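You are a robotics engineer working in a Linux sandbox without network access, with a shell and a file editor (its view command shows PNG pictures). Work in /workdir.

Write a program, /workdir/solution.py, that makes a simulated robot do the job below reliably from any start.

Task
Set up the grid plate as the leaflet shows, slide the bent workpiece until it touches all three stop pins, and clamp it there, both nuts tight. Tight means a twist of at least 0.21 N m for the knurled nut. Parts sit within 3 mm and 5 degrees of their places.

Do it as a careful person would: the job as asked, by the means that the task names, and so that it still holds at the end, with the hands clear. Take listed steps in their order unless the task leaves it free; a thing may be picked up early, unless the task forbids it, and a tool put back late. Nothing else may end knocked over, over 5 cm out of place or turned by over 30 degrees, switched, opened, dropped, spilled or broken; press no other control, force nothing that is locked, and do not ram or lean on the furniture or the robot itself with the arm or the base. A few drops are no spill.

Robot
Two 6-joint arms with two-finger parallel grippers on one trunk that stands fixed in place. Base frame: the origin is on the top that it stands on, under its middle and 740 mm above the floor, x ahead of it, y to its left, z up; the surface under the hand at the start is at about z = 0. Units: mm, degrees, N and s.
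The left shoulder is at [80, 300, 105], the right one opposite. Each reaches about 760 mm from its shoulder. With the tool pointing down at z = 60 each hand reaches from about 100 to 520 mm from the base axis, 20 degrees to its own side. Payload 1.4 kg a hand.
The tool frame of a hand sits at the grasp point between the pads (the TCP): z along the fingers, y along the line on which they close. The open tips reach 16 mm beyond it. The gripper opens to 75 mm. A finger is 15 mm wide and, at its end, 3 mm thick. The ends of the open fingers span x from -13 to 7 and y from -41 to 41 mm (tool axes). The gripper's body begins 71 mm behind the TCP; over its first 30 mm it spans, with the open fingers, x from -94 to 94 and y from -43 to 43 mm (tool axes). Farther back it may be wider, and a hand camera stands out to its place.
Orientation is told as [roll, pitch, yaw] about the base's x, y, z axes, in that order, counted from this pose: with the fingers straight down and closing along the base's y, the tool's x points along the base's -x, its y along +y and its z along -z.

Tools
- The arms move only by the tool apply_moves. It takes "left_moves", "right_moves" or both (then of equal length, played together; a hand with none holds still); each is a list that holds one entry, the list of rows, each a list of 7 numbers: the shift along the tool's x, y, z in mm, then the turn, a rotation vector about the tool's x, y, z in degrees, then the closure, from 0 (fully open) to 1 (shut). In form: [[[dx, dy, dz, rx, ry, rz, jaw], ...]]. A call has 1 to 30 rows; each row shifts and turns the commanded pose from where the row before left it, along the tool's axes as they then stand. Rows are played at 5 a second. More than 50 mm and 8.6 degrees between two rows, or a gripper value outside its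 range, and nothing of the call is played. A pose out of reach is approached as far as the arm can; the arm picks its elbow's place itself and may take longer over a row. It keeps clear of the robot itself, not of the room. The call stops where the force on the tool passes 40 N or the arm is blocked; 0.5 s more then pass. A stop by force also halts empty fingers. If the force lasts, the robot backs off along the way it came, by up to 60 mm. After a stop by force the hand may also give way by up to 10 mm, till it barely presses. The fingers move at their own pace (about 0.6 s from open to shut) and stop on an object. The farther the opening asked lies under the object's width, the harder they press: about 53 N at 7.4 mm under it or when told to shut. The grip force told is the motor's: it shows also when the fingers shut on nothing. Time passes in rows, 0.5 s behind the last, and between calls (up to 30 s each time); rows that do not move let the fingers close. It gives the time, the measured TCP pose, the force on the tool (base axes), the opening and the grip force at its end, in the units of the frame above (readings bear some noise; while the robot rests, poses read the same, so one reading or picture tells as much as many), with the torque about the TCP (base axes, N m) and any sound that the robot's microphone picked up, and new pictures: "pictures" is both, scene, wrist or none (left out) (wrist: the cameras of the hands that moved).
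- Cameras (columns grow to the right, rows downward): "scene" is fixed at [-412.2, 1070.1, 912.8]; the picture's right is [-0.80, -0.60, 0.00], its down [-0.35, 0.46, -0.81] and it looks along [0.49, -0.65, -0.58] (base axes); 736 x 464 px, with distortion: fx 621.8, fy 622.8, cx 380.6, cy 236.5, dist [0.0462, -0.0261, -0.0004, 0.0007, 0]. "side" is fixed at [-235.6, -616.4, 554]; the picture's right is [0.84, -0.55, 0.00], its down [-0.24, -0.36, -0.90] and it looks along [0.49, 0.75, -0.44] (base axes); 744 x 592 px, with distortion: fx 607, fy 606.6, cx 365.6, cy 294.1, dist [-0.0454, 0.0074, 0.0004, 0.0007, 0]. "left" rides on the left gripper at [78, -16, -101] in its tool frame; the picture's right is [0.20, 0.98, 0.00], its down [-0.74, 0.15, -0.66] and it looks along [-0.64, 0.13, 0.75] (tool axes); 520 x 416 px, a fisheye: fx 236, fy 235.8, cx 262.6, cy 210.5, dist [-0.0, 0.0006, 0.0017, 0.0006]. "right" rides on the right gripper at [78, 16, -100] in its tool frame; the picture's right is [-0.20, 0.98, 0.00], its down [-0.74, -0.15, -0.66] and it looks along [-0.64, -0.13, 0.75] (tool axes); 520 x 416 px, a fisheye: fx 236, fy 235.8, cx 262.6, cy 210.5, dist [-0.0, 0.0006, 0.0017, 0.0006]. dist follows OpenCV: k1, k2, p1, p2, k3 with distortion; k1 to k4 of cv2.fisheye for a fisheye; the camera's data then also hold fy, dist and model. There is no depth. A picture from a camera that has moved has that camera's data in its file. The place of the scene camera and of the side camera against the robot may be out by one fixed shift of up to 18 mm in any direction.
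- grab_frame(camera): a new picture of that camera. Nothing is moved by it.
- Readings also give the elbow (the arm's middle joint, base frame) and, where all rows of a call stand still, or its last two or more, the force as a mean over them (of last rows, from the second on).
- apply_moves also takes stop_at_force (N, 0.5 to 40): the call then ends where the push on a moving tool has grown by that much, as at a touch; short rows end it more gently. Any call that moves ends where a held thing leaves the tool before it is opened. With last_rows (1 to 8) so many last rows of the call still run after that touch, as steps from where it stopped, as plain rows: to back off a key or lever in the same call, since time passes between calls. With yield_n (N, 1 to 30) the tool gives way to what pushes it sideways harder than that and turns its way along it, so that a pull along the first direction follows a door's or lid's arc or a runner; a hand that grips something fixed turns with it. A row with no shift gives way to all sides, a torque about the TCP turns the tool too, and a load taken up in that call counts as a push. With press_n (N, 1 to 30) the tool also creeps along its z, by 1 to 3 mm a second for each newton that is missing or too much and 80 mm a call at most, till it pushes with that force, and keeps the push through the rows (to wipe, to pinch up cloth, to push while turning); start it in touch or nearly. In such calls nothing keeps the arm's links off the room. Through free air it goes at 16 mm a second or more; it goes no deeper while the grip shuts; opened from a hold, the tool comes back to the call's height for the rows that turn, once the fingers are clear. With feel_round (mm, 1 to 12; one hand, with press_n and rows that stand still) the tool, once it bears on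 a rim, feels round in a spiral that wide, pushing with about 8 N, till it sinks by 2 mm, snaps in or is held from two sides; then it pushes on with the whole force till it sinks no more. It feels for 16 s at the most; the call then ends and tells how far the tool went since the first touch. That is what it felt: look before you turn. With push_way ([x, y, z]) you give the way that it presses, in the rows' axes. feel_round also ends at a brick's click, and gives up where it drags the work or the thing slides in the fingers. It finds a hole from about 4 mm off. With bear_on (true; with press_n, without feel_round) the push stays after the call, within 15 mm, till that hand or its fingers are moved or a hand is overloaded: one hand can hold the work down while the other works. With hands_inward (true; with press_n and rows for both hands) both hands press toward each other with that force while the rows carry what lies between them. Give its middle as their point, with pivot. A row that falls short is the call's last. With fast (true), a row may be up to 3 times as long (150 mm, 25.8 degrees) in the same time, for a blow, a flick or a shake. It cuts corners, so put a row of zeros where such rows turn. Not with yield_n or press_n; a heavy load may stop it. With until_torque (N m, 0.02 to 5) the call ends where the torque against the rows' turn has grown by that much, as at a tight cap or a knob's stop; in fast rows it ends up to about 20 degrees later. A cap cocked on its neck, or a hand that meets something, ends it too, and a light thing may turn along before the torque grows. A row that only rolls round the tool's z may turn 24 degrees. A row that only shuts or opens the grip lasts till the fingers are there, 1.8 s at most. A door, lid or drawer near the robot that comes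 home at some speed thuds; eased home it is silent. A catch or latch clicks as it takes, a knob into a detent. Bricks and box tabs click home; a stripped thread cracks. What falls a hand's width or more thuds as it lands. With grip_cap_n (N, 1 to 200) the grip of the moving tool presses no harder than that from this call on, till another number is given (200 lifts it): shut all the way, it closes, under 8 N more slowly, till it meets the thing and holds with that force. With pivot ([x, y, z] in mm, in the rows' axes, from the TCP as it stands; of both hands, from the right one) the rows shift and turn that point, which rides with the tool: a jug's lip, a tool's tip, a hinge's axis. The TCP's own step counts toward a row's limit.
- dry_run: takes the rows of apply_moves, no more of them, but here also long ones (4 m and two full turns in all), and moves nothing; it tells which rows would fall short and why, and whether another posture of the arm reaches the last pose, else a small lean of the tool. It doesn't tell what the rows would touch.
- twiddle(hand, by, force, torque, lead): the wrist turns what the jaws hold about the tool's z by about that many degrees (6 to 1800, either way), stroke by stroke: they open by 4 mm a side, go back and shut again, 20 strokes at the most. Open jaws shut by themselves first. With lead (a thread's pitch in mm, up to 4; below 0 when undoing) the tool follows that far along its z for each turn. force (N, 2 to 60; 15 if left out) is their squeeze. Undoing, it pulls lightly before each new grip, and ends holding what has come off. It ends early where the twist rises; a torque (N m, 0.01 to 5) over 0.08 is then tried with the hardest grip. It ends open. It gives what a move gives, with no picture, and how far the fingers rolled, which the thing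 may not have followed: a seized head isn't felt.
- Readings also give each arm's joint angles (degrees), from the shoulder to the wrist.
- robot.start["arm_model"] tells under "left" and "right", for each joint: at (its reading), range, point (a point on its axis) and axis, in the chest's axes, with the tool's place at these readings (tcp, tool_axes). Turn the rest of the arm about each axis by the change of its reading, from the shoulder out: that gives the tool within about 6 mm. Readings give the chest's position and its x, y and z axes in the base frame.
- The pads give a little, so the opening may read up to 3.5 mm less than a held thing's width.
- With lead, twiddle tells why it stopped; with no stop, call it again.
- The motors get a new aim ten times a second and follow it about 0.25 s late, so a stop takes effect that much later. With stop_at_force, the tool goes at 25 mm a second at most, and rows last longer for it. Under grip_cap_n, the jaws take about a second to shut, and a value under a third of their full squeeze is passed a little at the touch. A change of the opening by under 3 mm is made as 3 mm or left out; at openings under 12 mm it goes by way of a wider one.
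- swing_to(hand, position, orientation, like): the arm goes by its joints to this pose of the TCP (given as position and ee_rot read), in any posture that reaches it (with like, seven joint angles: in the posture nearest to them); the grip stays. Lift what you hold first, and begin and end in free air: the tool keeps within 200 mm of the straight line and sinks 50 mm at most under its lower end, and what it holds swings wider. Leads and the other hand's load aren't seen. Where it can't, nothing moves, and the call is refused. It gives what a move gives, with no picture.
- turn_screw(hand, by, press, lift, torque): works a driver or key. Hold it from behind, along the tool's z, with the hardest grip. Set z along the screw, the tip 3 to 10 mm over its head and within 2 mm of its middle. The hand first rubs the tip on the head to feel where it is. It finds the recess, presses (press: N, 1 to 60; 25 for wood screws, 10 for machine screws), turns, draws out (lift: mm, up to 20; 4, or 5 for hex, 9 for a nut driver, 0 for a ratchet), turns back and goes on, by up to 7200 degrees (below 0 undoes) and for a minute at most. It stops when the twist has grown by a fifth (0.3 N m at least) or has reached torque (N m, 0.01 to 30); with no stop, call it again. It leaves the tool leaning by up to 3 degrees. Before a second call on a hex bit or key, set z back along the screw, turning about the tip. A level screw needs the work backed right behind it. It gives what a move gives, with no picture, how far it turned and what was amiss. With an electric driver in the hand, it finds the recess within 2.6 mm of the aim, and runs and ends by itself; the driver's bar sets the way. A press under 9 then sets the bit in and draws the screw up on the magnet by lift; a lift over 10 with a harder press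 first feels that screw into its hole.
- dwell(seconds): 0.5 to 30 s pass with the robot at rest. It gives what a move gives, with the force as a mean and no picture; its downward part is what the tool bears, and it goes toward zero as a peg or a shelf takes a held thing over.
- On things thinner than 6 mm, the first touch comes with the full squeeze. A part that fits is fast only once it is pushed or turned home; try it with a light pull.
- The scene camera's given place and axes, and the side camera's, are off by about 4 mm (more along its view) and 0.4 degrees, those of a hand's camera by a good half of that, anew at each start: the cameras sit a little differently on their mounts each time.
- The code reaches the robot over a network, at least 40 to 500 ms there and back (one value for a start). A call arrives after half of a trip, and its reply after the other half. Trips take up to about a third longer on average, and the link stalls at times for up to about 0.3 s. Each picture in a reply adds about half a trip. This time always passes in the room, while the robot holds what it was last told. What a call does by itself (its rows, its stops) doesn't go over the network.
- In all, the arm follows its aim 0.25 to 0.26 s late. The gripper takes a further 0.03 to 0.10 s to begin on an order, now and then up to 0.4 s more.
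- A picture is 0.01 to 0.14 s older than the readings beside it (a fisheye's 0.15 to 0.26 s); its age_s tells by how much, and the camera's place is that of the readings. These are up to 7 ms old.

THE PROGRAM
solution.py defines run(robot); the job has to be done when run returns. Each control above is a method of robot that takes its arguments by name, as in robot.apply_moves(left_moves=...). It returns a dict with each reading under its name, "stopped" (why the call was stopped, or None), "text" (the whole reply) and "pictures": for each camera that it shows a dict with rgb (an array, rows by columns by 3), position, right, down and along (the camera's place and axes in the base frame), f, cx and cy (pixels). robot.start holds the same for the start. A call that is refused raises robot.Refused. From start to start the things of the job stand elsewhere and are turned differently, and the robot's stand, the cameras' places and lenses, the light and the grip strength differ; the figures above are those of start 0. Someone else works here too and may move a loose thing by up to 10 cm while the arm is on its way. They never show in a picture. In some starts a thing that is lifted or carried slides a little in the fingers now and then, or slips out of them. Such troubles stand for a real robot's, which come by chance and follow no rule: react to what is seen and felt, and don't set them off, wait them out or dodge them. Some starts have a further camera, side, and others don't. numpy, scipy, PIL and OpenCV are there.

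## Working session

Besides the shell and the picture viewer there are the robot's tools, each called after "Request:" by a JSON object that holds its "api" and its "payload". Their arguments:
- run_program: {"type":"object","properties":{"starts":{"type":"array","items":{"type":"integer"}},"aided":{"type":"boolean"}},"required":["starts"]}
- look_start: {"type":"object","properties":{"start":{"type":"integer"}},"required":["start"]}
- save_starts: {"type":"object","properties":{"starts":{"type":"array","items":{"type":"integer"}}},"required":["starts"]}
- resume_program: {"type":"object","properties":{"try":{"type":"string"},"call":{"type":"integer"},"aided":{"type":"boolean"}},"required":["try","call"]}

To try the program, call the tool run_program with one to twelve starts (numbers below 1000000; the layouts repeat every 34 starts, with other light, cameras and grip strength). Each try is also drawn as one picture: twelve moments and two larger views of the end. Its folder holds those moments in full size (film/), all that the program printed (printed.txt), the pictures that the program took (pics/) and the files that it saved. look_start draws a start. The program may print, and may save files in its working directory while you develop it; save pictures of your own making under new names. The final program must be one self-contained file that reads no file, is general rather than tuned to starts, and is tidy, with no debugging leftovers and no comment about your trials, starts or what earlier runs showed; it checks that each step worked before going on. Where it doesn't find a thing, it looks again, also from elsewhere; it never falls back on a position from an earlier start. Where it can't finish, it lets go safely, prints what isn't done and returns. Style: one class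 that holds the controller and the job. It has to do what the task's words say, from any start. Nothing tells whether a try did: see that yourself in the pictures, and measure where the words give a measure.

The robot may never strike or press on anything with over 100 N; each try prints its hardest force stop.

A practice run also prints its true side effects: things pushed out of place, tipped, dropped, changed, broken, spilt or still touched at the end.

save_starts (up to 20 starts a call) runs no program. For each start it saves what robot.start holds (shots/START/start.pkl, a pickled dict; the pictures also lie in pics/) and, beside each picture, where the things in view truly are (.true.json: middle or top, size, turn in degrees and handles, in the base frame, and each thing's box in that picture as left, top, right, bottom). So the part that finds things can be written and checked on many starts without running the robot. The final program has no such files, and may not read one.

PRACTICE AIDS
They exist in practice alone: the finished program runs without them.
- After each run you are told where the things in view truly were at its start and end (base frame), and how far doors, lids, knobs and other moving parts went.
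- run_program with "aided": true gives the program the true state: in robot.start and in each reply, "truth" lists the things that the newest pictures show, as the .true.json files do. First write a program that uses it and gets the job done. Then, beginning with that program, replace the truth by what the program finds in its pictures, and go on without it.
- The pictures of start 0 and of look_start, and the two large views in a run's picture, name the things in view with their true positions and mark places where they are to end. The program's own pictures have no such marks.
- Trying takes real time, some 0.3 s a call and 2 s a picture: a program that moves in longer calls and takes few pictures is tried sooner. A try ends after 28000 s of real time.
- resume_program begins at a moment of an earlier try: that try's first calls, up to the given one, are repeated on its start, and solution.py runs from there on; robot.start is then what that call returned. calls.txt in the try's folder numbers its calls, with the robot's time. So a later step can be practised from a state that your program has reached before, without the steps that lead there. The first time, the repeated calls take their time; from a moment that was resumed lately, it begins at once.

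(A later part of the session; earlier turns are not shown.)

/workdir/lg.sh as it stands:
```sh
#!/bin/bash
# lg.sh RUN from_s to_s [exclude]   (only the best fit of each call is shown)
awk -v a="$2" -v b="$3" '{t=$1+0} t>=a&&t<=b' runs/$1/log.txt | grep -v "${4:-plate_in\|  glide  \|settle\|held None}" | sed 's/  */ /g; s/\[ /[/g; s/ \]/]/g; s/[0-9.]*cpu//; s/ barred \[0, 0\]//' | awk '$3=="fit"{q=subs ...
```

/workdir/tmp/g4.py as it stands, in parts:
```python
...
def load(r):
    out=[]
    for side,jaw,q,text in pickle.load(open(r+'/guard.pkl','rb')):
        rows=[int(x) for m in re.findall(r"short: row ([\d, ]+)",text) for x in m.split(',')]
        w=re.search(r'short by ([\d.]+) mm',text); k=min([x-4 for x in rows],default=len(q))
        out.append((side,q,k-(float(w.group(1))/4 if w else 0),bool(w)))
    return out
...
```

```bash
cd /workdir && cat src/g_act.py
```

```text
    # ---- Close looks

    def unhidden(self, view, part=None):
        """A picture without what the parts hide. Given a part, all that stands in front of it is left out."""
        eye = view.camera[:3, 3]
        reach = np.inf if part is None else np.linalg.norm(middle(part) - eye)
        floor = 0 if part is None else place(part.at, part.kind.corners)[:, 2].min()
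        before = [other for other in self.parts if other is not part and np.linalg.norm(middle(other) - eye) < reach]
        hidden = cover(view, [piece for other in before for piece in part_pieces(other) if piece[:, 2].max() > floor + 4], 2)
        if part is not None:
            walls = [shape for shape in self.rack + [self.plate_solid()] if middle(part)[2] < shape.at[2, 3] + shape.half[2]]
            hidden |= shade_of(view, walls, reach)
        return masked(view, hidden)

    def refit(self, view, part, frame, spread, moves=()):
        """Corrects a part's pose from a picture, if it is about where it was taken to be, or where one of some moves
        in a frame would have put it."""
        view = self.unhidden(view, part)
        trials = [(part.at, reaches, 0) for reaches in (REACHES[-4:], REACHES[-6:], REACHES)]
        trials += [(frame @ move @ np.linalg.inv(frame) @ part.at, REACHES[-6:], 0.05 + 0.3 * abs(move[0, 2])) for move in moves]
        best, found = 0.7 if part.kind is WORKPIECE else 0.5, False
        for guess, reaches, handicap in trials:
            fit = fit_outline([view], part.kind, guess, frame, spread, reaches)
            merit = fit.quality - handicap - 0.008 * bool(moves) * np.sum((fit.change[:6] / spread) ** 2)
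            if merit > max(best + 0.02, 0.68 * bool(handicap)):
                best, found, part.at = merit, True, fit.at
            if best > 0.83:
                break
        return found

    def refit_resting(self, view, part, spread):
        return self.refit(view, part, pose(position=middle(part)), resting_spread(part, spread))

    def refit_held(self, view, part):
        """Finds where a part lies in the fingers; it may have slid down or swivelled."""
        tool = self.tool(view.arm)
        part.at = tool @ part.grip
        slips = [pose(turn(Y, angle), -slide * tool[2, :3] * (X + Z)) for angle in (0, 15, -15, 30, -30) for slide in range(0, 25, 6)]
        self.refit(view, part, tool, [2.5, 0.5, 1.5, 1.5, 3, 1.5], slips[1:])
        part.grip = np.linalg.inv(tool) @ part.at

    def plate_in(self, view):
        """The plate's pose as one picture has it, which cancels what is left of the arm's errors there.
        If much is left, the picture is also used for the calibration."""
        fix = find_holes(self.unhidden(view), np.linalg.inv(self.plate) @ view.camera, 0.6)
        if fix is None:
            return self.plate
        seen = np.linalg.inv(fix.camera) @ pose(position=HOLE_DEPTH_SEEN * Z)
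        if len(fix.holes) > 6 and np.linalg.norm((view.camera @ seen - self.plate)[:3, 3]) > 4.5:
            self.add_sighting(view, fix)
        return view.camera @ seen

    def identify(self, views, part):
        """The kinds and poses that fit near pictures of a part, best first, with scores up to 1."""
        open_views, out = [self.unhidden(view, part) for view in views], []
        bare = [self.bare(view, part) for view in open_views]
        steel = part.kind is WORKPIECE

        def rated(guess, used, spread):
            frame = pose(position=middle(guess))
            fit = fit_outline(open_views[used], guess.kind, guess.at, frame, spread, REACHES if steel else (7, 5, 3, 2, 2))
            coloured = match(bare[used], guess.kind, place(fit.at, guess.kind.middle), [fit.at], 1)[0][0]
            return fit.quality if steel else 0.6 * fit.quality + 0.4 * coloured, fit.at

        for leaning in (False, True):
            ranked = list(self.explain(bare, alike(part.kind), middle(part), leaning))
            standing = distinct([guess for guess in ranked if guess.at[2, 2] > 0.99], 180, 2)
            guesses = list(dict.fromkeys(distinct(ranked, 35, 4) + standing))
            if steel:
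                around = dots((-20, 0, 20), (-20, 0, 20)) if leaning else dots([0], [0])
                guesses += [new_part(WORKPIECE, part.at @ pose(turn(Z, yaw), at), 0) for at in around for yaw in (0, 14, -14)]
            for guess in guesses:
                if leans(guess):
                    guess.at = rated(guess, slice(None), [4, 4, 4, 10, 10, 10])[1]
                fits = [rated(guess, slice(k, k + 1), resting_spread(guess, 4 + 4 * steel)) for k in range(len(views))]
                unlikely = 0.05 * leans(guess) + 0.05 * (guess.at[2, 2] < -0.9 and guess.kind is not PAD)
                at = fits[0][1] if leans(guess) else grounded(views[0], guess, fits[0][1])
                if guess.kind is NUT and abs(at[2, 2]) > 0.99:
                    at = way_up(views[0], guess, at)
                out.append(new_part(guess.kind, at, np.mean([score for score, _ in fits]) - unlikely))
            out.sort(key=lambda guess: -guess.score)
            if out and out[0].score > (0.8 if steel else 0.7):
                break
        return distinct(out, 20, 2)

    def inspect(self, part):
        """Looks at a resting part from near by and follows it if it was moved. It is forgotten if it is not found."""
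        for _ in range(3):
            views, guesses, least = [], [], {"black": 0.52, "steel": 0.7}.get(part.kind.colour, 0.4)
            for slant in (12, 36) if part.kind is WORKPIECE else (36, 64):
                view = self.look_from(slant, middle(part), (160, 200, 260, 340), views)
                if view is None:
                    break
                views.append(view)
                guesses = self.identify(views, part)
                scores = [guess.score for guess in guesses] + [0, 0]
                if scores[0] < 0.25 or scores[0] > max(0.62, least + 0.1, scores[1] + 0.11) and not leans(guesses[0]):
                    break
            if guesses and guesses[0].score > least:
                part.kind, part.at, part.score = guesses[0].kind, guesses[0].at, guesses[0].score
                self.map_around(views, middle(part))
                return True
            moved = self.recognise(views, [part.kind], cells_near(middle(part), 150), part) if views else []
            moved = [guess for guess in moved if guess.score > 0.25 and np.linalg.norm(middle(guess) - middle(part)) > 8]
            if not moved:
                break
            part.kind, part.at = moved[0].kind, moved[0].at
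        self.forget(part)
        return False

    def on_plate(self, at):
        return gap(self.plate_solid(), at[None, :3, 3] * (X + Y))[0] < 0

    def forget(self, part):
        self.parts.remove(part)
        self.missed[part.kind] = middle(part) * (X + Y)

    def survey(self):
        """Pictures of the whole bench from both hands."""
        views = []
        for arm in self.arms:
            self.set_jaw(arm, 75, 0)
            views += [self.look(arm) for q in SURVEY if self.travel(arm, mirrored(arm.side, q) + arm.errors[:6])]
        return views

    def take_stock(self, views):
        """Maps the bench anew, with all the loose parts on it."""
        self.parts = [part for part in self.parts if part.home]
        self.map_bench(views)
        self.parts += self.recognise(views, KINDS)
        self.map_clutter()

    def candidates(self, kind):
        """Things that may be loose parts of a kind: one just fallen, known ones, ones near where it was lost, ones anywhere."""
        def known():
            loose = [part for part in self.parts if not part.home and part.kind in alike(kind)]
            return sorted(loose, key=lambda part: (part.tries + (part.kind is not kind), not self.on_plate(part.at), -part.score))

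        def around(point, distances, looks):
            views = []
            for _ in range(looks):
                views += filter(None, [self.look_from(10, point, distances, views)])
                for part in self.recognise(views, [kind], cells_near(point, 260))[:3] if views else ():
                    self.parts.append(part)
                    yield part

        if self.fallen:
            self.fallen = False
            yield from around(self.missed[kind], (250, 320), 2)
        yield from known()
        if kind in self.missed:
            yield from around(self.missed[kind], (250, 320), 3)
        self.take_stock([self.develop(view) for view in self.survey()])
        yield from known()
        for _, point, _ in islands(opened(self.ground & ~self.clear & ~self.known, 4)):
            yield from around(point, (200, 280), 1)
        for point in dots((160, 420, 660), (0, 280, -280, 560, -560)):
            yield from around(point, (280, 360), 1)

    # ---- Handling

    def attempt(self, action, part, step):
        """Does a planned step. If it fails, steps like it count as costlier from then on."""
        if step and not action(part, step):
            step.arm.failures.append(step.tool)
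            return False
        return bool(step)

    def grasp(self, part, step):
        """Shuts the fingers on a part. Tells whether they have it."""
        arm, kind = step.arm, part.kind
        self.set_jaw(arm, step.width + JAW_ROOM, 0)
        if not self.travel(arm, self.solve(arm, hover(step.tool))):
            return False
        before = part.at
        if not self.refit_resting(self.develop(self.look(arm)), part, 1.5):
            return False
        tool = part.at @ np.linalg.inv(before) @ step.tool
        if np.linalg.norm((tool - step.tool)[:3, 3]) > 8:
            return False
        if not self.glide(arm, tool @ pose(position=-4 * Z), 9):
            self.settle(arm, tool, within=0.9, tries=3)
        if np.linalg.norm((self.tool(arm) - tool)[:3, 3]) > 6.5:
            self.glide(arm, hover(self.tool(arm)), 8)
            return False
        self.set_jaw(arm, 0, 4)
        if not self.holds(arm, kind) and (arm.width < 4 or kind is WORKPIECE):
            self.let_go(arm, step.width)
            return False
        part.grip, part.source, arm.held = np.linalg.inv(self.tool(arm)) @ part.at, tool, part
        if self.holds(arm, kind) and step.squares:
            part.grip = squared(kind, part.grip)
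        return True

    def holds(self, arm, kind):
        """Whether the fingers stand as they do with a part squarely between them."""
        return abs(arm.width + 1.2 - kind.width) < 2.6 and arm.width > EMPTY

    def unhand(self, arm):
        if arm.held:
            arm.held.at = self.tool(arm) @ arm.held.grip
            arm.held.grip = arm.held = None

    def let_go(self, arm, width=0):
        """Opens the fingers beyond a width, or beyond where they stand, and backs away."""
        self.unhand(arm)
        self.set_jaw(arm, max(width, arm.width + 1) + JAW_ROOM - 4, 3)
        self.glide(arm, hover(self.tool(arm)), 8)

    def tool_for(self, part, at, near):
        """The tool's pose, closest to a given one, that holds a part at a pose."""
        spin = 0
        if part.kind.closing is None:
            local = np.linalg.inv(at) @ near @ part.grip
            spin = np.degrees(np.arctan2(local[1, 0] - local[0, 1], local[0, 0] + local[1, 1]))
        return at @ pose(turn(Z, spin)) @ np.linalg.inv(part.grip)

    def put(self, part, step):
        """Carries the part in the hand to a stop and sets it down, still held. Tells whether that worked."""
        arm, stop, grip = step.arm, step.stop, part.grip
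        arrived = self.travel(arm, self.solve(arm, shifted(step.tool, stop.rise * Z)))
        if not arrived:
            self.glide(arm, shifted(self.tool(arm), 30 * Z), 5)
        view = self.develop(self.look(arm))
        at = stop.at if stop.name is None else self.plate_in(view) @ np.linalg.inv(self.plate) @ stop.at
        self.refit_held(view, part)
        tool = self.tool_for(part, at, step.tool)
        if not arrived or twist(part.kind, grip, part.grip) > 5 or np.linalg.norm((tool - step.tool)[:3, 3]) > 7:
            return False
        if not self.reachable(arm, self.solve(arm, shifted(tool, np.outer((0, stop.rise), Z))), 0).all():
            return False
        if self.sunk(part.kind, stop.at):
            return self.seat(arm, part, tool, self.sunk(part.kind, stop.at))
        self.settle(arm, shifted(tool, (stop.rise - 8) * Z), part.kind.middle @ part.grip[:3, :3].T + part.grip[:3, 3], 1.5, 2)
        return not (self.glide(arm, shifted(tool, 3 * Z), 5) or self.glide(arm, shifted(tool, -2 * Z), 2, False))

    def seat(self, arm, part, tool, depth):
        """Lowers a held part into its hole or over its stud. While it bears on the rim, it is tried farther and farther aside,
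        mostly along the camera's line of sight, where the pictures tell least. If it bears too early, it hangs lower.
        A strap is not pushed home, as its nose would drag the workpiece."""
        along = turn(Z, heading(tool[:3, 3] - (tool @ arm.mount)[:3, 3]))
        rim, floor = tool[2, 3] + depth, tool[2, 3] + THREAD_LENGTH * (part.kind is NUT)
        tries, spacing, push = (22, 0.8, -2) if part.kind is STRAP else (10, 1.5, 3)
        for k in range(tries):
            aim = shifted(tool, along @ (turn(Z, 137.5 * k)[:, 0] * spacing * np.sqrt(k) * [1.25, 0.8, 0]))
            self.glide(arm, shifted(aim, (depth + 5) * Z), 6)
            self.settle(arm, shifted(aim, (depth + 3) * Z), part.grip[:3, 3], 0.5, 2 if k else 4)
            aim[2, 3] = max(self.tool(arm)[2, 3], rim + 3) - 15
            if self.glide(arm, aim, 3, False) or not self.holds(arm, part.kind):
                break
            here = self.tool(arm)
            if here[2, 3] < max(rim - 6, (rim + floor) / 2):
                self.glide(arm, shifted(here, (floor - push - here[2, 3]) * Z), 3, False)
                return True
            if here[2, 3] > rim + 4.5:
                part.grip = shifted(part.grip, (rim - here[2, 3]) * here[2, :3] * (X + Z))
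                break
        self.glide(arm, shifted(self.tool(arm), (max(rim - self.tool(arm)[2, 3], 0) + LIFT + 4) * Z), 5)
        return False

    def dropped(self, arm):
        """Whether the part has left the fingers. Then it is lost till it is found again."""
        part = arm.held
        if arm.width > EMPTY:
            return False
        self.let_go(arm)
        self.forget(part)
        self.fallen = True
        return True

    def set_aside(self, arm):
        """Leaves the part in the hand at a free place near by, from a little above it if the fingers are in the way,
        or else where it was taken."""
        part, here = arm.held, self.tool(arm)[:3, 3]
        near = sorted(self.relays(part), key=lambda stop: np.linalg.norm(stop.at[:3, 3] - here) + 30 * stop.cost)
        stops = (self.stop(part.kind, shifted(stop.at, height * Z), name=stop.name) for height in (0, 5, 16)
                 for stop in near if height < PEG_LENGTH or not stop.name)
        for _, step in zip(range(4), filter(None, (self.plan(part, stop, arm, False) for stop in stops))):
            if self.attempt(self.put, part, step):
                return self.let_go(arm)
            if self.dropped(arm):
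                return None
        self.travel(arm, self.solve(arm, shifted(part.source, 60 * Z)))
        lowest = place(self.tool(arm) @ part.grip, part.kind.corners)[:, 2].min()
        self.glide(arm, shifted(self.tool(arm), -lowest * Z), 4, False, stop_at_force=25)
        return self.let_go(arm)

    def carry(self, part, goal):
        """Takes a part to a goal, or to a place from which it can be taken better. Tells whether it is at the goal."""
        take = self.plan(part, goal) or (self.plan_far(part) if part.kind is WORKPIECE else self.plan_pinch(part))
        if not self.attempt(self.grasp, part, take):
            part.tries += 1
            return False
        arm = take.arm
        self.glide(arm, shifted(self.tool(arm), (take.stop.rise + 3) * Z), 5)
        for _ in range(4):
            step = take.squares and self.holds(arm, part.kind) and self.plan(part, goal, arm)
            if self.attempt(self.put, part, step):
                self.let_go(arm)
                return step.stop is goal
            if self.dropped(arm):
                return False
        self.set_aside(arm)
        return False
```

```bash
cd /workdir && cat src/h_job.py src/z_run.py; cat dev_log.py dev_run.py build.py
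```

```text
    # ---- The job

    def get_bearings(self):
        """Calibrates both arms on the plate, maps the bench and finds the parts."""
        raised = [(arm, mirrored(arm.side, SURVEY[0])) for arm in self.arms]
        rows = max(len(self.sweep(arm, [q])) for arm, q in raised)
        self.play([(arm, self.sweep(arm, [q], rows)) for arm, q in raised])
        views = self.survey()
        for arm in self.arms:
            self.learn_camera(arm, [view for view in views if view.arm is arm])
        unused = [self.develop(view) for view in views]
        for _ in range(2):
            unused = [view for view in unused if not self.sight_plate(view)]
        if self.plate is None:
            raise Unfinished("the grid plate was not found")
        self.map_bench([view for view in self.rebased(views) if view.arm.sightings])
        self.map_clutter(BIN_HEIGHT)
        for arm in self.arms[::-1]:
            for _ in range(4 if arm.sightings else 7):
                been = np.array([sighting.q for sighting in arm.sightings] + [view.q for view in views if view.arm is arm][len(SURVEY):] + [arm.q])

                def rate(sight, q):
                    novelty = np.linalg.norm((q[:, None] - been) * [1, 1.5, 1.5, 1, 1, 0.4], axis=2).min(1)
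                    return 4 * np.maximum(0, sight[:, 2] + 0.8) + np.abs(q[:, 4]) / 40 - novelty / 30

                view = self.look_at(arm, self.plate[:3, 3], (230, 300, 380), rate)
                if view is not None:
                    views.append(view)
                    self.sight_plate(view)
        self.take_stock(self.rebased(views))

    def rebased(self, views):
        for view in views:
            view.camera = self.camera(view.arm, view.q, view.slack)
        return views

    def offset(self, part, at, view):
        """How far a picture shows a part from a pose: shift and turn. None if it does not show it there."""
        part.at = at
        turning = 1 if part.kind.closing is None else 5
        if not self.refit(view, part, pose(position=middle(part)), [2, 2, 2, 1.5, 1.5, turning]):
            return None
        return as_change(np.linalg.inv(at) @ part.at)

    def sits(self, part, at):
        """Whether a part that was just let go is seen at its place, by the hand as it stands or else from elsewhere."""
        views = [self.develop(self.look(self.busy))]
        while views[-1] is not None:
            off = self.offset(part, self.plate_in(views[-1]) @ at, views[-1])
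            if off is not None and (np.abs(off) < ([9, 9, 4, 4, 4, 8] if part.kind is WORKPIECE else [3, 3, 3, 4, 4, 3])).all():
                part.at = self.plate @ at @ nudge(off * [1, 1, 0, 0, 0, 1] * (part.kind.closing is not None))
                return True
            if len(views) == 3:
                break
            views.append(self.look_from(35, place(self.plate @ at, part.kind.middle), (160, 220), views))
        return False

    def install(self, entry):
        """Brings a part to its place in the fixture."""
        kind = entry.kind
        at = shifted(entry.at, OFF_THE_PINS * (kind is WORKPIECE))
        rests = shifted(at, THREAD_LENGTH * Z * (kind is NUT))
        for _ in range(20):
            part = next((part for part in self.candidates(kind) if self.inspect(part) and part.kind is kind), None)
            if part is None:
                raise Unfinished(f"no loose {kind.name} was found")
            if self.carry(part, self.stop(kind, self.plate @ at, name=entry.hole)) and self.sits(part, rests):
                part.home = entry
                return part
        raise Unfinished(f"the {kind.name} could not be put at {entry.hole}")

    def gaps(self, piece, view):
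        """The workpiece's gaps to the three pins. None unless the picture shows both it and the plate's holes."""
        at, plate = np.linalg.inv(self.plate) @ piece.at, self.plate_in(view)
        off = None if plate is self.plate else self.offset(piece, plate @ at, view)
        piece.at = self.plate @ at @ nudge(np.zeros(6) if off is None else off)
        pins = [GRID[entry.hole] + 16 * Z for entry in FIXTURE if entry.kind is PIN]
        return None if off is None else gap(part_solids(piece)[0], place(self.plate, np.array(pins))) - PIN.width / 2

    def touches(self, piece):
        """Whether the workpiece is seen at all three pins. A narrow gap has to show in two pictures to count."""
        views, widest = [], []
        for slant in (0, 20, 20, 30):
            view = self.look_from(slant, place(self.plate, np.array([-15.0, -5, 17])), (205, 260), views)
            gaps = view and self.gaps(piece, view)
            views += filter(None, [view])
            widest += [] if gaps is None else [gaps.max()]
            if len(widest) == 2 or widest and not TOUCH < widest[0] < 2:
                break
        return min(widest, default=np.inf) < TOUCH

    def slide(self, piece):
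        """Slides the workpiece by its flange against the side pins and along them to the end pin, rocks it home,
        and gives it a last push with one finger."""
        goal = self.stop(WORKPIECE, self.plate @ piece.home.at, name=piece.home.hole)
        for _ in range(5):
            step = self.plan(piece, goal, relay=False)
            if self.attempt(self.grasp, piece, step):
                arm, axes, view = step.arm, self.plate[:3, :3], self.develop(self.look(step.arm))
                plate = self.plate_in(view)
                self.refit_held(view, piece)
                home = self.tool_for(piece, plate @ piece.home.at, step.tool)
                home[2, 3] = self.tool(arm)[2, 3]
                away = (self.tool(arm) - home)[:3, 3] @ axes[:, 0]

                def push(x, y, yaw=0.0):
                    self.glide(arm, pose(turn(Z, yaw) @ home[:3, :3], home[:3, 3] + axes @ [x, y, 0]), 1.5, False)

                for aim in ((away, 6), (away, 2), (-5, 2), (-4, 8, 1.5), (-4, 8, -1.5), (-4, 8)):
                    push(*aim)
                self.unhand(arm)
                self.set_jaw(arm, 12, 3)
                push(-3, 12)
                self.glide(arm, home, 2)
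                self.glide(arm, hover(self.tool(arm)), 8)
            if self.touches(piece):
                return
        raise Unfinished("the workpiece does not touch all three pins")

    def free_turn(self, arm, nut, ask):
        """The widest run of headings, falling, through which an upright hand can turn a nut.
        It keeps well off the robot's body, or comes as near as the robot allows when asked."""
        yaws = np.arange(180, -180, -7.5)
        q = self.solve(arm, self.on_nut(nut.at, yaws, 0))
        free = self.reachable(arm, q, 5) & self.reachable(arm, self.solve(arm, self.on_nut(nut.at, yaws, HOVER)), 3)
        _, beside, body = self.clearance(arm, np.where(free[:, None], q, WORK_POSE), NUT.hand, self.obstacles(nut))
        run = longest_run(free & (beside > 2) & (body > (BODY_HIT if ask else BODY_CLEAR)))
        if ask and len(run) > 1:
            allowed = [self.permitted(arm, q[half], NUT_OPENING) for half in np.array_split(run, 2)]
            run = run[longest_run(np.concatenate([*allowed, [False]]))]
        return yaws[run[:1]] - 7.5 * np.arange(min(len(run), 30))

    def on_nut(self, at, yaws, height):
        return at @ pose(turn(Z, yaws) @ DOWN, np.multiply.outer(20 + height + 0 * yaws, Z))

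    def reach_nut(self, nut, end):
        """Brings open fingers round a nut at one end of their stroke. Gives the arm, the nut's lowest pose,
        the stroke's headings and the nut's height."""
        for ask in (False, True):
            choices = [(arm, self.free_turn(arm, nut, ask)) for arm in self.arms]
            arm, yaws = max(choices, key=lambda choice: len(choice[1]) + 0.5 * (choice[0] is self.busy))
            if len(yaws) > 14:
                break
        self.set_jaw(arm, NUT_OPENING, 0)
        if len(yaws) < 5 or not self.travel(arm, self.solve(arm, self.on_nut(nut.at, yaws[end], HOVER))):
            raise Unfinished(f"no hand can turn the nut at {nut.home.hole}")
        at = self.plate_in(self.develop(self.look(arm))) @ nut.home.at
        height = max(nut.at[2, 3] - (self.plate @ nut.home.at)[2, 3], 0)
        self.glide(arm, self.on_nut(at, yaws[end], height), 7)
        return arm, at, yaws, height

    def loosen(self, nut):
        arm, at, yaws, height = self.reach_nut(nut, -1)
        self.set_jaw(arm, 0, 3)
        self.play([(arm, self.solve(arm, self.on_nut(at, yaws[::-1], height)))], False)
        self.let_go(arm, NUT.width)

    def tighten(self, nut):
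        """Runs a nut down its stud, stroke by stroke, and twists it tight. Tells whether it took the twist."""
        arm, at, yaws, height = self.reach_nut(nut, 0)
        tight, fall = False, THREAD_PITCH * (yaws[0] - yaws) / 360
        for _ in range(int(1.6 * THREAD_LENGTH / fall[-1])):
            self.set_jaw(arm, 0, 3)
            if not self.holds(arm, NUT):
                break
            ring = self.solve(arm, self.on_nut(at, yaws[1:], height - 0.8 - fall[1:]))
            tight = self.play([(arm, ring)], False, until_torque=0.25) and self.twist_tight(arm, at, height, yaws[-1])
            if tight:
                break
            height = max(height - fall[-1], 0)
            self.set_jaw(arm, NUT_OPENING, 2)
            back = yaws[:np.abs((self.yaw_on(arm, at) - yaws + 180) % 360 - 180).argmin() + 1][::-1]
            self.play([(arm, self.solve(arm, self.on_nut(at, np.r_[back[1::2], yaws[0]], height)))], fast=True)
        self.let_go(arm, NUT.width)
        nut.at = shifted(self.plate @ nut.home.at, (0 if tight else height) * Z)
        return bool(tight)

    def yaw_on(self, arm, at):
        return heading((np.linalg.inv(at) @ self.tool(arm))[:3, :3] @ -X)

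    def twist_tight(self, arm, at, height, last):
        """Twists on in small steps till the wrist trails far enough, then eases off. False if the nut still runs."""
        yaw, lags = self.yaw_on(arm, at), [0]
        for turned in np.arange(2, min((yaw - last) % 360 + 4, 40), 1.5):
            self.play([(arm, self.solve(arm, self.on_nut(at, np.array([yaw - turned]), height - 0.8)))], False)
            lags.append(arm.q[5] - arm.aim[5])
            if lags[-1] > TIGHT_LAG:
                break
        self.play([(arm, [self.joints(arm)])], False)
        return lags[-1] > TIGHT_LAG or len(lags) > 12 and min(lags[-8:]) > LEAST_LAG

    def clamp(self, nut):
        """Tightens a nut and sees that it is down on its strap."""
        for _ in range(3):
            if self.tighten(nut) and self.sits(nut, nut.home.at):
                return
        raise Unfinished(f"the nut at {nut.home.hole} is not tight")

    def work(self):
        self.get_bearings()
        for part in [part for part in self.parts if self.on_plate(part.at)]:
            self.inspect(part)
        for entry in FIXTURE:
            part = self.install(entry)
            if entry.kind is WORKPIECE:
                piece = part
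                self.slide(piece)
        nuts = [part for part in self.parts if part.home and part.kind is NUT]
        for _ in range(3):
            if not self.touches(piece):
                self.slide(piece)
            for nut in nuts + nuts[:1]:
                self.clamp(nut)
            if self.touches(piece):
                return
            for nut in nuts:
                self.loosen(nut)
        raise Unfinished("the workpiece leaves its pins as it is clamped")

    def run(self):
        try:
            self.work()
            print("The workpiece is clamped against its three pins and both nuts are tight.")
        except (Unfinished, self.robot.Refused) as trouble:
            left = [f"{entry.kind.name} at {entry.hole}" for entry in FIXTURE if entry not in [part.home for part in self.parts]]
            print(f"Not done: {trouble}. Not in place: {', '.join(left) or 'nothing'}. The workpiece is not clamped.")
        for arm in self.arms:
            if arm.held:
                self.set_aside(arm)
        for arm in sorted(self.arms, key=lambda arm: arm is not self.busy):
            self.park(arm)


def run(robot):
    Fixturer(robot).run()

# ---- dev logging
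import pickle,time
np.set_printoptions(suppress=True,linewidth=200,precision=1)
LOG=open('log.txt','w'); F=None; VIEWS=[]
def log(*a): print(f"{getattr(F,'reply',{}).get('t',0):.0f}s #{CALLS[0]}",*a,file=LOG,flush=True)
CALLS=[0]; CAP=[2300]
class Spy:
    def __init__(s,r): s.r=r; s.start=r.start; s.Refused=r.Refused
    def __getattr__(s,n):
        def call(**k):
            if getattr(F,'reply',{}).get('t',0)>CAP[0]: raise TimeoutError('time cap')
            CALLS[0]+=1; out=getattr(s.r,n)(**k)
            if out.get('stopped') or n not in('apply_moves','grab_frame','dry_run') or 'sound' in out['text'] or n!='dry_run' and 'short' in out['text']: log(n,'|',' '.join(l for l in out['text'].splitlines() if not l.startswith(('left_','right_','chest','t:')))[:600])
            return out
        return call
def wrap(name,after):
    old=getattr(Fixturer,name)
    def new(self,*a,**k):
        t=time.process_time(); r=old(self,*a,**k); after(self,r,time.process_time()-t,*a,**k); return r
    setattr(Fixturer,name,new)
def _look(f,v,dt,arm):
    v.n=len(VIEWS); v.t=getattr(f,'reply',{}).get('t',0)
    VIEWS.append(dict(hand=arm.name,rgb=cv2.imencode('.png',v.rgb)[1],q=v.q,slack=v.slack,width=v.width,lens=v.lens,others=[q for _,q in v.others],fits=[],errors=arm.errors,plate=f.plate,t=v.t))
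wrap('look',_look)
_fo=fit_outline
def fit_outline(views,kind,at,frame,spread,reaches):
    r=_fo(views,kind,at,frame,spread,reaches); v=views[0]
    if hasattr(v,'n'):
        VIEWS[v.n]['fits'].append((kind.name,at,r.at,r.quality,v.camera)); reaches[0]==7 or log(f'  fit v{v.n} {kind.name} q={r.quality:.2f}',r.change,'at',place(r.at,kind.middle))
    return r
wrap('plan',lambda f,r,dt,part,goal,holder=None,relay=True: (r or relay or not holder) and log('plan',part.kind.name,'held' if holder else '',r and f"{r.arm.name} cost {r.cost:.1f} stop {r.stop.name} {r.stop.at[:3,3]} axis {r.stop.at[:3,2]} toolz {r.tool[:3,2]} q {f.solve(r.arm,r.tool).round()} skew {np.degrees(np.arcsin(min(1,abs(r.tool[:3,1]@r.stop.at[:3,2 if part.kind.closing is None else 1 if part.kind is STRAP else 0])))):.0f}",'barred',[len(a.barred) for a in f.arms],f'{dt:.1f}cpu'))
wrap('grasp',lambda f,r,dt,part,step: log('grasp',r,'w',step.arm.width,part.grip is not None and part.grip[:3,3]))
wrap('plate_in',lambda f,r,dt,v: log('  plate_in',r is not f.plate and as_change(np.linalg.inv(f.plate)@r)))
def _glide(f,r,dt,arm,goal,*a,**k):
    if PECK and a[:1]==(3,) and len(PECK[-1])%2: PECK[-1].append(f.tool(arm))
    if arm.held or r: log('  glide',r or '',f.tool(arm)[:3,3]-goal[:3,3],'F',arm.force,'w',arm.width)
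wrap('glide',_glide)
wrap('settle',lambda f,r,dt,arm,goal,*a,**k: (PECK and PECK[-1].append(f.tool(arm)),log('  settle',r,f.tool(arm)[:3,3]-goal[:3,3])))
wrap('go',lambda f,r,dt,arm,goal: r or log('GO FAILED',arm.name,goal,f.joints(arm)))
def desc(g): return f"{g.kind.name} {g.score:.2f} {middle(g)} t{np.degrees(np.arccos(np.clip(g.at[2,2],-1,1))):.0f} y{heading(g.at[:3,0]):.0f}"
wrap('identify',lambda f,r,dt,views,part: log(' identify',[v.n for v in views],' | '.join(map(desc,r)),f'{dt:.1f}cpu'))
wrap('recognise',lambda f,r,dt,views,*a: log(' recognise',[v.n for v in views],' | '.join(map(desc,r)),f'{dt:.1f}cpu'))
wrap('inspect',lambda f,r,dt,part: r or log('INSPECT FAILED',desc(part)))
wrap('put',lambda f,r,dt,part,step: log('put' if r else 'PUT FAILED',step.stop.name,'grip',part.grip[:3,3]))
wrap('plan_pinch',lambda f,r,dt,part: log('PINCH',part.kind.name,r and f"{r.arm.name} cost {r.cost:.1f} w {r.width} toolz {r.tool[:3,2]} y {r.tool[:3,1]} q {f.solve(r.arm,r.tool).round()}",f'{dt:.1f}cpu'))
wrap('set_aside',lambda f,r,dt,arm: log('ASIDE',f.tool(arm)[:3,3]))
PECK=[]
_seat=Fixturer.seat
def seat(f,arm,part,tool,depth):
    PECK.append([]); r=_seat(f,arm,part,tool,depth); P=np.array(PECK.pop()); ax=turn(Z,heading(tool[:3,3]-(tool@arm.mount)[:3,3]))
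    tip=lambda t:(place(t,part.grip[:3,3])-place(tool,part.grip[:3,3]))@ax
    log('SEAT' if r else 'SEAT FAILED',part.kind.name,len(P)//2,f'lean {np.degrees(np.arccos(-tool[2,2])):.0f}',' '.join(f'({tip(a)[0]:.1f},{tip(a)[1]:.1f}>{tip(b)[2]-depth:.1f})' for a,b in zip(P[0::2],P[1::2]))); return r
Fixturer.seat=seat
wrap('plan_far',lambda f,r,dt,p: log('FAR',r and f"{r.arm.name} cost {r.cost:.1f} at {place(np.linalg.inv(p.at),r.tool[:3,3])} toolz {r.tool[:3,2]} y {r.tool[:3,1]@p.at[:3,:3]} q {f.solve(r.arm,r.tool).round()}",f'{dt:.1f}cpu'))
wrap('dropped',lambda f,r,dt,arm: r and log('DROPPED',f.tool(arm)[:3,3]))
wrap('offset',lambda f,r,dt,part,at,v: log('  offset',v.n,r))
wrap('sits',lambda f,r,dt,part,at: log('sits' if r else 'SITS FAILED',part.kind.name))
wrap('gaps',lambda f,r,dt,part,v: log('gaps',v.n,r is not None and r.round(2).tolist()))
wrap('free_turn',lambda f,r,dt,arm,nut,ask: log('free_turn',arm.name,r[:1],len(r)))
TW=[]
wrap('play',lambda f,r,dt,paths,*a,**k: TW.append((paths[0][0].q[5]-paths[0][0].aim[5],f.reply[paths[0][0].name+'_wrist_torque'][2])))
_tt=Fixturer.twist_tight
def twist_tight(f,arm,at,h,last):
    del TW[:-1]; r=_tt(f,arm,at,h,last); log('twist_tight',r,f'h {h:.1f}',' '.join(f'{a:.1f}/{b:.2f}' for a,b in TW)); return r
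Fixturer.twist_tight=twist_tight
wrap('tighten',lambda f,r,dt,nut: log('tighten' if r else 'TIGHTEN FAILED'))
wrap('install',lambda f,r,dt,e: log('=== installed',e.kind.name,e.hole))
wrap('get_bearings',lambda f,r,dt: log('plate',f.plate[:3,3],heading(f.plate[:3,0]),[len(a.sightings) for a in f.arms],len(f.leaflet),len(f.rack),f'{dt:.0f}cpu'))
def dump(f):
    pickle.dump(f.robot.start,open('start.pkl','wb')); pickle.dump(VIEWS,open('views.pkl','wb'))
    pickle.dump([vars(s) for s in f.furniture],open('furn.pkl','wb'))
    pickle.dump(dict(plate=f.plate,arms=[(a.errors,a.mount,getattr(a,'gains',None)) for a in f.arms]),open('cal.pkl','wb'))
def run(robot):
    global F
    F=f=Fixturer(Spy(robot)); t=time.process_time()
    try: f.run()
    except Exception:
        import traceback; log('CRASH',traceback.format_exc()); print('CRASH',traceback.format_exc()[-300:])
    finally:
        dump(f); import resource; log('END cpu',round(time.process_time()-t),'rss',resource.getrusage(0).ru_maxrss//1024,'views',len(VIEWS))
import glob,sys
src=''.join(open(f).read() for f in sorted(glob.glob('/workdir/src/[a-y]_*.py')))
tail=''.join(open(f).read() for f in sys.argv[1:]) if sys.argv[1:] else open('/workdir/src/z_run.py').read()
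open('/workdir/solution.py','w').write(src+tail)
compile(src+tail,'solution.py','exec'); print(len((src+tail).splitlines()),'lines')
```

```bash
cd /workdir && W=170 ./lg.sh 046_start341 425 580 | grep -v "glide\|settle" | head -50; echo; W=170 ./lg.sh 046_start341 690 800 | grep -v "glide\|settle\|  fit" | head -30
```

```text
427s #186 identify [38] pad 0.83 [159.1 500.2 21.5] t0 y0 | pad 0.55 [166. 504.2 12.8] t90 y-122 
427s #186 plan pad left cost 5.6 stop None [159.1 500.2 0.] axis [0. -0. 1.] toolz [-0. 0. -1.] q [61. 4. 32. -35. 1. -1.] skew 0 
433s #188 fit v39 pad q=0.81 [0.6 -1.1 -1.2 -0. -0.1 0. -0.1] at [159.7 499.1 20.3]
439s #191 grasp True w 24.4 [0.3 -0. 32.8]
440s #192 plan pad held left cost 0.1 stop D2 [267.2 280.4 8.] axis [0. 0. 1.] toolz [0. 0. -1.] q [-4. 2. 33. -34. 0. 5.] skew 0 
444s #194 fit v40 pad q=1.00 [-1.6 -0.1 -0.8 0.1 -0.1 -0. 0.1] at [265.8 278.4 60.3]
451s #198 SEAT pad 1 lean 0 (0.3,0.1>-12.1)
451s #198 put D2 grip [-1.4 -0.1 32.]
455s #201 fit v41 pad q=0.92 [-0.2 0.1 -0.3 -0.6 -0.1 -0. -0.1] at [266.9 280.4 29.5]
455s #201 offset 41 [0.1 -0.2 -0.3 0.1 -0.6 -0.]
455s #201 sits pad
455s #201 === installed pad D2
459s #203 identify [42] pin 0.78 [150.1 315.7 35.] t0 y0 | pin 0.38 [151.7 297. 7.9] t90 y95 
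470s #254 plan pin None barred [50, 0] 
470s #255 PINCH pin left cost 4.0 w 14 toolz [-0.3 0. -1.] y [0.7 0.6 -0.2] q [-7. -13. 48. -19. -2. -45.] 
505s #257 fit v43 pin q=1.00 [-0.1 -0.6 0.5 -0. 0.1 0. 0.1] at [149.9 315.2 35.5]
510s #260 grasp True w 14.8 [-4.8 8.1 46.6]
512s #261 plan pin held left cost 1.6 stop A1 [227.4 400.5 8.] axis [0. 0. 1.] toolz [-0. -0.3 -1.] q [39. 7. 27. -23. -11. -2.] skew 12 barred [50, 0] 
517s #263 fit v44 pin q=0.71 [-4.5 -0.8 -0.6 6. 1.4 0.4 0.1] at [234.7 401. 66.3]
575s #305 SEAT FAILED pin 10 lean 15 (-0.2,0.3>-1.4) (-0.7,0.7>-1.6) (-1.0,-1.8>-1.2) (0.9,0.9>-1.6) (-4.4,-1.0>-1.3) (2.8,-1.9>-1.2) (-1.4,2.9>-1.5) (-2.0,-3.2>-1.4) (5.
575s #305 PUT FAILED A1 grip [-4.8 8.1 46.6]
575s #305 plan pin held left cost 1.7 stop G1 [227. 160.5 8.] axis [0. 0. 1.] toolz [-0.3 -0.1 -1.] q [-31. 13. 21. -21. -11. -6.] skew 12 barred [50, 0] 
579s #307 fit v45 pin q=0.72 [2.9 0.1 0.5 -0.2 0. 0.2 0.] at [224.1 155.2 58.5]

690s #384 SEAT FAILED pin 10 lean 15 (0.2,-0.3>-1.3) (-1.3,1.2>-1.3) (-0.7,-1.6>-1.1) (2.5,1.7>-1.3) (-4.9,-0.8>-1.2) (3.4,-1.2>-0.9) (-0.8,2.9>-1.8) (-1.4,-3.0>-1.0) (5.
690s #384 PUT FAILED A3 grip [-4.8 8.1 46.6]
690s #384 plan pin held left cost 1.7 stop G3 [307. 160.3 8.] axis [0. 0. 1.] toolz [-0.2 -0.1 -1.] q [-22. 26. 3. -18. -12. -1.] skew 12 barred [50, 0] 
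694s #386 fit v47 pin q=0.76 [-1.5 -1.1 0.7 7. -0.1 0.6 0.1] at [304.7 156.8 74.4]
694s #386 PUT FAILED G3 grip [-6.5 1.3 47.9]
708s #390 ASIDE [158.6 314.3 94.7]
712s #392 identify [48] 
712s #392 recognise [48] pin 0.52 [150.2 257.8 7.8] t90 y-15 
718s #394 identify [49] pin 0.83 [150.3 256.3 7.9] t90 y-98 | pin 0.49 [136.2 259.4 7.9] t90 y-7 
718s #394 plan pin None barred [50, 0] 
748s #403 PINCH pin left cost 6.6 w 24 toolz [0. 0. -1.] y [-0.5 0.9 0.] q [-10. -26. 58. -33. 1. 40.] 
752s #405 fit v50 pin q=0.96 [-0.5 -0.6 0.1 -0. 0. -0.3 0.1] at [149.8 255.7 8.]
758s #408 grasp True w 14.6 [32.2 30.4 11.6]
760s #409 plan pin held left cost 0.2 stop None [140. 95. 7.8] axis [-0. -1. 0.] toolz [0. -0. -1.] q [-67. 11. 27. -39. 0. 24.] skew 47 barred [54, 0] 
764s #411 fit v51 pin q=0.28 [-1.4 -0.2 0.3 0.4 -1.9 -0.9 0.] at [136.9 60.4 28.2]
769s #414 put None grip [32.2 30.4 11.6]
773s #416 ASIDE [143.5 52.2 65.1]
776s #418 identify [52] pin 0.83 [127.6 66.5 7.9] t90 y141 | pin 0.63 [126.4 67.7 7.9] t90 y140 
776s #418 plan pin left cost 11.0 stop None [102.1 90.4 8.] axis [0.7 -0.7 -0.] toolz [-0.4 0.2 -0.9] q [-57. 33. 10. -15. -15. 25.] skew 15 barred [54, 0] 
780s #420 fit v53 pin q=0.96 [0.5 -0. -0.6 0. -0. 0.3 0.3] at [128.2 66.5 7.3]
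786s #423 grasp True w 14.8 [32.5 0.1 31.]
787s #424 plan pin held left cost 3.3 stop B3 [307.3 360.3 8.] axis [0. 0. 1.] toolz [0.7 -0.4 -0.5] q [42. -19. 60. -67. -55. -58.] skew 0 barred [54, 0] 
794s #426 fit v54 pin q=1.00 [-0.3 0. -0.8 0. 0.3 -0.2 0.2] at [305.2 361.2 71.8]
```

```bash
cd /workdir && grep -h "at its end" runs/04[5-7]_start*/log.txt | cut -c1-420 | head -5; python - <<'E'
import pickle
s=pickle.load(open('runs/046_start341/start.pkl','rb'))
m=s['arm_model']['left']
print(type(m), m.keys() if isinstance(m,dict) else len(m))
for j in (m['joints'] if 'joints' in m else []): print({k:j[k] for k in ('at','range')})
E
W=150 ./lg.sh 046_start350 440 456
```

```text
390s #211 apply_moves | left hand out of reach, approached as far as the arm can: row 4 (row 4: joint 4 at its end (1 is at the shoulder); short by 11.0 mm and 3.0 degrees) left joints allow a turn about the tool's z of: [0.0, -100.0]
448s #260 apply_moves | left hand out of reach, approached as far as the arm can: row 4 (row 4: joint 4 at its end (1 is at the shoulder); short by 4.0 mm and 0.0 degrees) left joints allow a turn about the tool's z of: [110.0, 0.0]
450s #261 apply_moves | left hand out of reach, approached as far as the arm can: row 1 (row 1: joint 4 at its end (1 is at the shoulder); short by 7.0 mm and 0.0 degrees) left joints allow a turn about the tool's z of: [110.0, 0.0]
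621s #392 apply_moves | left hand out of reach, approached as far as the arm can: row 26 (row 26: joint 4 at its end (1 is at the shoulder); short by 3.0 mm and 3.0 degrees) left joints allow a turn about the tool's z of: [140.0, 0.0]
816s #428 apply_moves | right hand out of reach, approached as far as the arm can: row 4 (row 4: joint 4 at its end (1 is at the shoulder); short by 5.0 mm and 0.0 degrees) right joints allow a turn about the tool's z of: [0.0, -200.0]
<class 'dict'> dict_keys(['at', 'range', 'point', 'axis', 'slides', 'tcp', 'tool_axes'])
440s #254 fit v46 pin q=0.98 [-0.8 0.6 1. -0.5 -0.1 -0. 0.] at [130.2 258.5 36.]
446s #258 grasp True w 14.8 [-11.8 -9.1 45.2]
448s #259 plan pin held left cost 2.0 stop A1 [228.7 251.5 8.] axis [0. 0. 1.] toolz [-0.1 0.4 -0.9] q [-34. 9. 30. -18. 15. -7.] skew 12 barred [66, 
448s #260 apply_moves | left hand out of reach, approached as far as the arm can: row 4 (row 4: joint 4 at its end (1 is at the shoulder); short by 4.
450s #260 GO FAILED left [-34.3 6.3 25.9 -11.4 15.1 -6.6] [-12.6 0. 24.5 -1.2 -5.9 42.7]
450s #261 apply_moves | left hand out of reach, approached as far as the arm can: row 1 (row 1: joint 4 at its end (1 is at the shoulder); short by 7.
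451s #261 glide out of reach [-0. -0.5 -29.2] F [-2.2 1.4 -2.5] w 14.8
451s #262 fit v47 pin q=0.51 [-5.3 0. -1.9 -0.1 -2.2 0. 0.2] at [202.4 226.8 93.2]
451s #262 PUT FAILED A1 grip [-11.8 -9.1 45.2]
451s #262 plan pin held left cost 2.3 stop A3 [308.7 251. 8.] axis [0. 0. 1.] toolz [-0.3 -0.3 -0.9] q [9. 17. 20. -16. -15. 65.] skew 12 barred [66, 
456s #264 fit v48 pin q=0.55 [-1.7 -0.1 -0.8 -0.1 -1.7 -0.1 0.2] at [311.7 258. 70.1]
```

```bash
cd /workdir && python - <<'E'
import pickle
s=pickle.load(open('runs/046_start341/start.pkl','rb'))
m=s['arm_model']['left']
print(m['at'], m['range'], m['slides'])
print(s['left_joint angles'])
E
grep -h "at its end" runs/0[34][0-9]_start*/log.txt | grep -o "joint [0-9] at its end" | sort | uniq -c;  grep -h "out of reach, app" runs/0[34][0-9]_start*/log.txt | grep -o "(row [0-9]*: [a-z0-9 ']*" | sed 's/row [0-9]*//' | sort | uniq -c; grep -c "" runs/047_start342/calls.txt; sed -n '259,263p' runs/046_start350/calls.txt | cut -c1-600
```

```text
[0.47, 25.22, 0.0, 76.7, 79.24, 89.49, 0.63] [[-148.0, 173.0], [-88.0, 118.0], [0.0, 0.0], [2.0, 175.0], [-88.0, 88.0], [2.0, 178.0], [-118.0, 118.0]] [False, False, False, False, False, False, False]
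[0.5, 25.2, 0.0, 76.7, 79.2, 89.5, 0.6]
     17 joint 4 at its end
     69 (: joint 4
     17 (: joint 4 at its end 
      1 (: the arm can't take that pose from this posture
     75 (: the arm would meet the robot's body
512
259 447.9 s apply_moves
260 449.8 s apply_moves
261 450.7 s apply_moves
262 450.9 s grab_frame
263 455.8 s apply_moves
```

```bash
cd /workdir && grep -l CRASH runs/0[34][0-9]_start*/log.txt; cat dev_edit.py; awk 'length>120 {print FILENAME":"FNR":"length}' src/*.py | sed 's/src\///' | tr '\n' ' '; nproc; free -g | head -2
```

```text
runs/030_start30/log.txt
def sub(path,old,new):
    path='/workdir/src/'+path+'.py' if '.' not in path else path
    s=open(path).read(); assert s.count(old)==1,(path,s.count(old),old); open(path,'w').write(s.replace(old,new))
def method(path,name,new):
    """replace a method or function by name"""
    import re
    path='/workdir/src/'+path+'.py'; s=open(path).read()
    m=re.search(r'^( *)def '+name+r'\(.*?(?=^\1(?:def |# ----)|^(?!\1)\S|\Z)' if re.search(r'^    def '+name+r'\(',s,re.M) else r'^()def '+name+r'\(.*?(?=^\S)|^def '+name+r'\(.*',s,re.S|re.M)
    old=m.group(0); tail=old[len(old.rstrip('\n')):]
    open(path,'w').write(s[:m.start()]+(new.strip('\n')+tail if new else '')+s[m.end():])
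a_geo.py:162:129 b_see.py:34:123 b_see.py:115:124 b_see.py:161:122 b_tparts.py:61:126 b_tparts.py:77:121 b_tparts.py:79:124 b_tparts.py:81:137 b_tparts.py:85:124 b_tparts.py:87:137 b_tparts.py:182:122 b_tparts.py:186:122 b_tparts.py:189:125 b_umap.py:55:122 b_umap.py:73:123 b_umap.py:93:121 b_umap.py:94:122 b_umap.py:117:124 c_arm.py:82:122 c_arm.py:117:121 d_cal.py:22:122 d_cal.py:56:121 d_cal.py:93:122 d_cal.py:100:122 e_plan.py:15:126 e_plan.py:64:122 e_plan.py:76:122 e_plan.py:135:121 e_plan.py:136:126 e_plan.py:160:127 f_find.py:5:121 f_find.py:22:123 f_find.py:30:128 f_find.py:39:132 f_find.py:46:132 f_find.py:61:133 f_find.py:68:134 f_find.py:75:133 f_find.py:86:124 f_find.py:89:122 f_find.py:94:121 f_grasp.py:36:126 f_grasp.py:47:123 f_grasp.py:72:124 f_grasp.py:73:122 f_grasp.py:95:127 f_grasp.py:122:131 f_grasp.py:133:122 f_grasp.py:156:129 f_grasp.py:160:122 g_act.py:10:125 g_act.py:12:125 g_act.py:21:129 g_act.py:39:134 g_act.py:62:123 g_act.py:72:126 g_act.py:105:121 g_act.py:135:128 g_act.py:138:130 g_act.py:235:127 g_act.py:239:127 h_job.py:21:147 h_job.py:51:128 h_job.py:226:129 2
               total        used        free      shared  buff/cache   available
Mem:               3           0           3           0           0           3
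```

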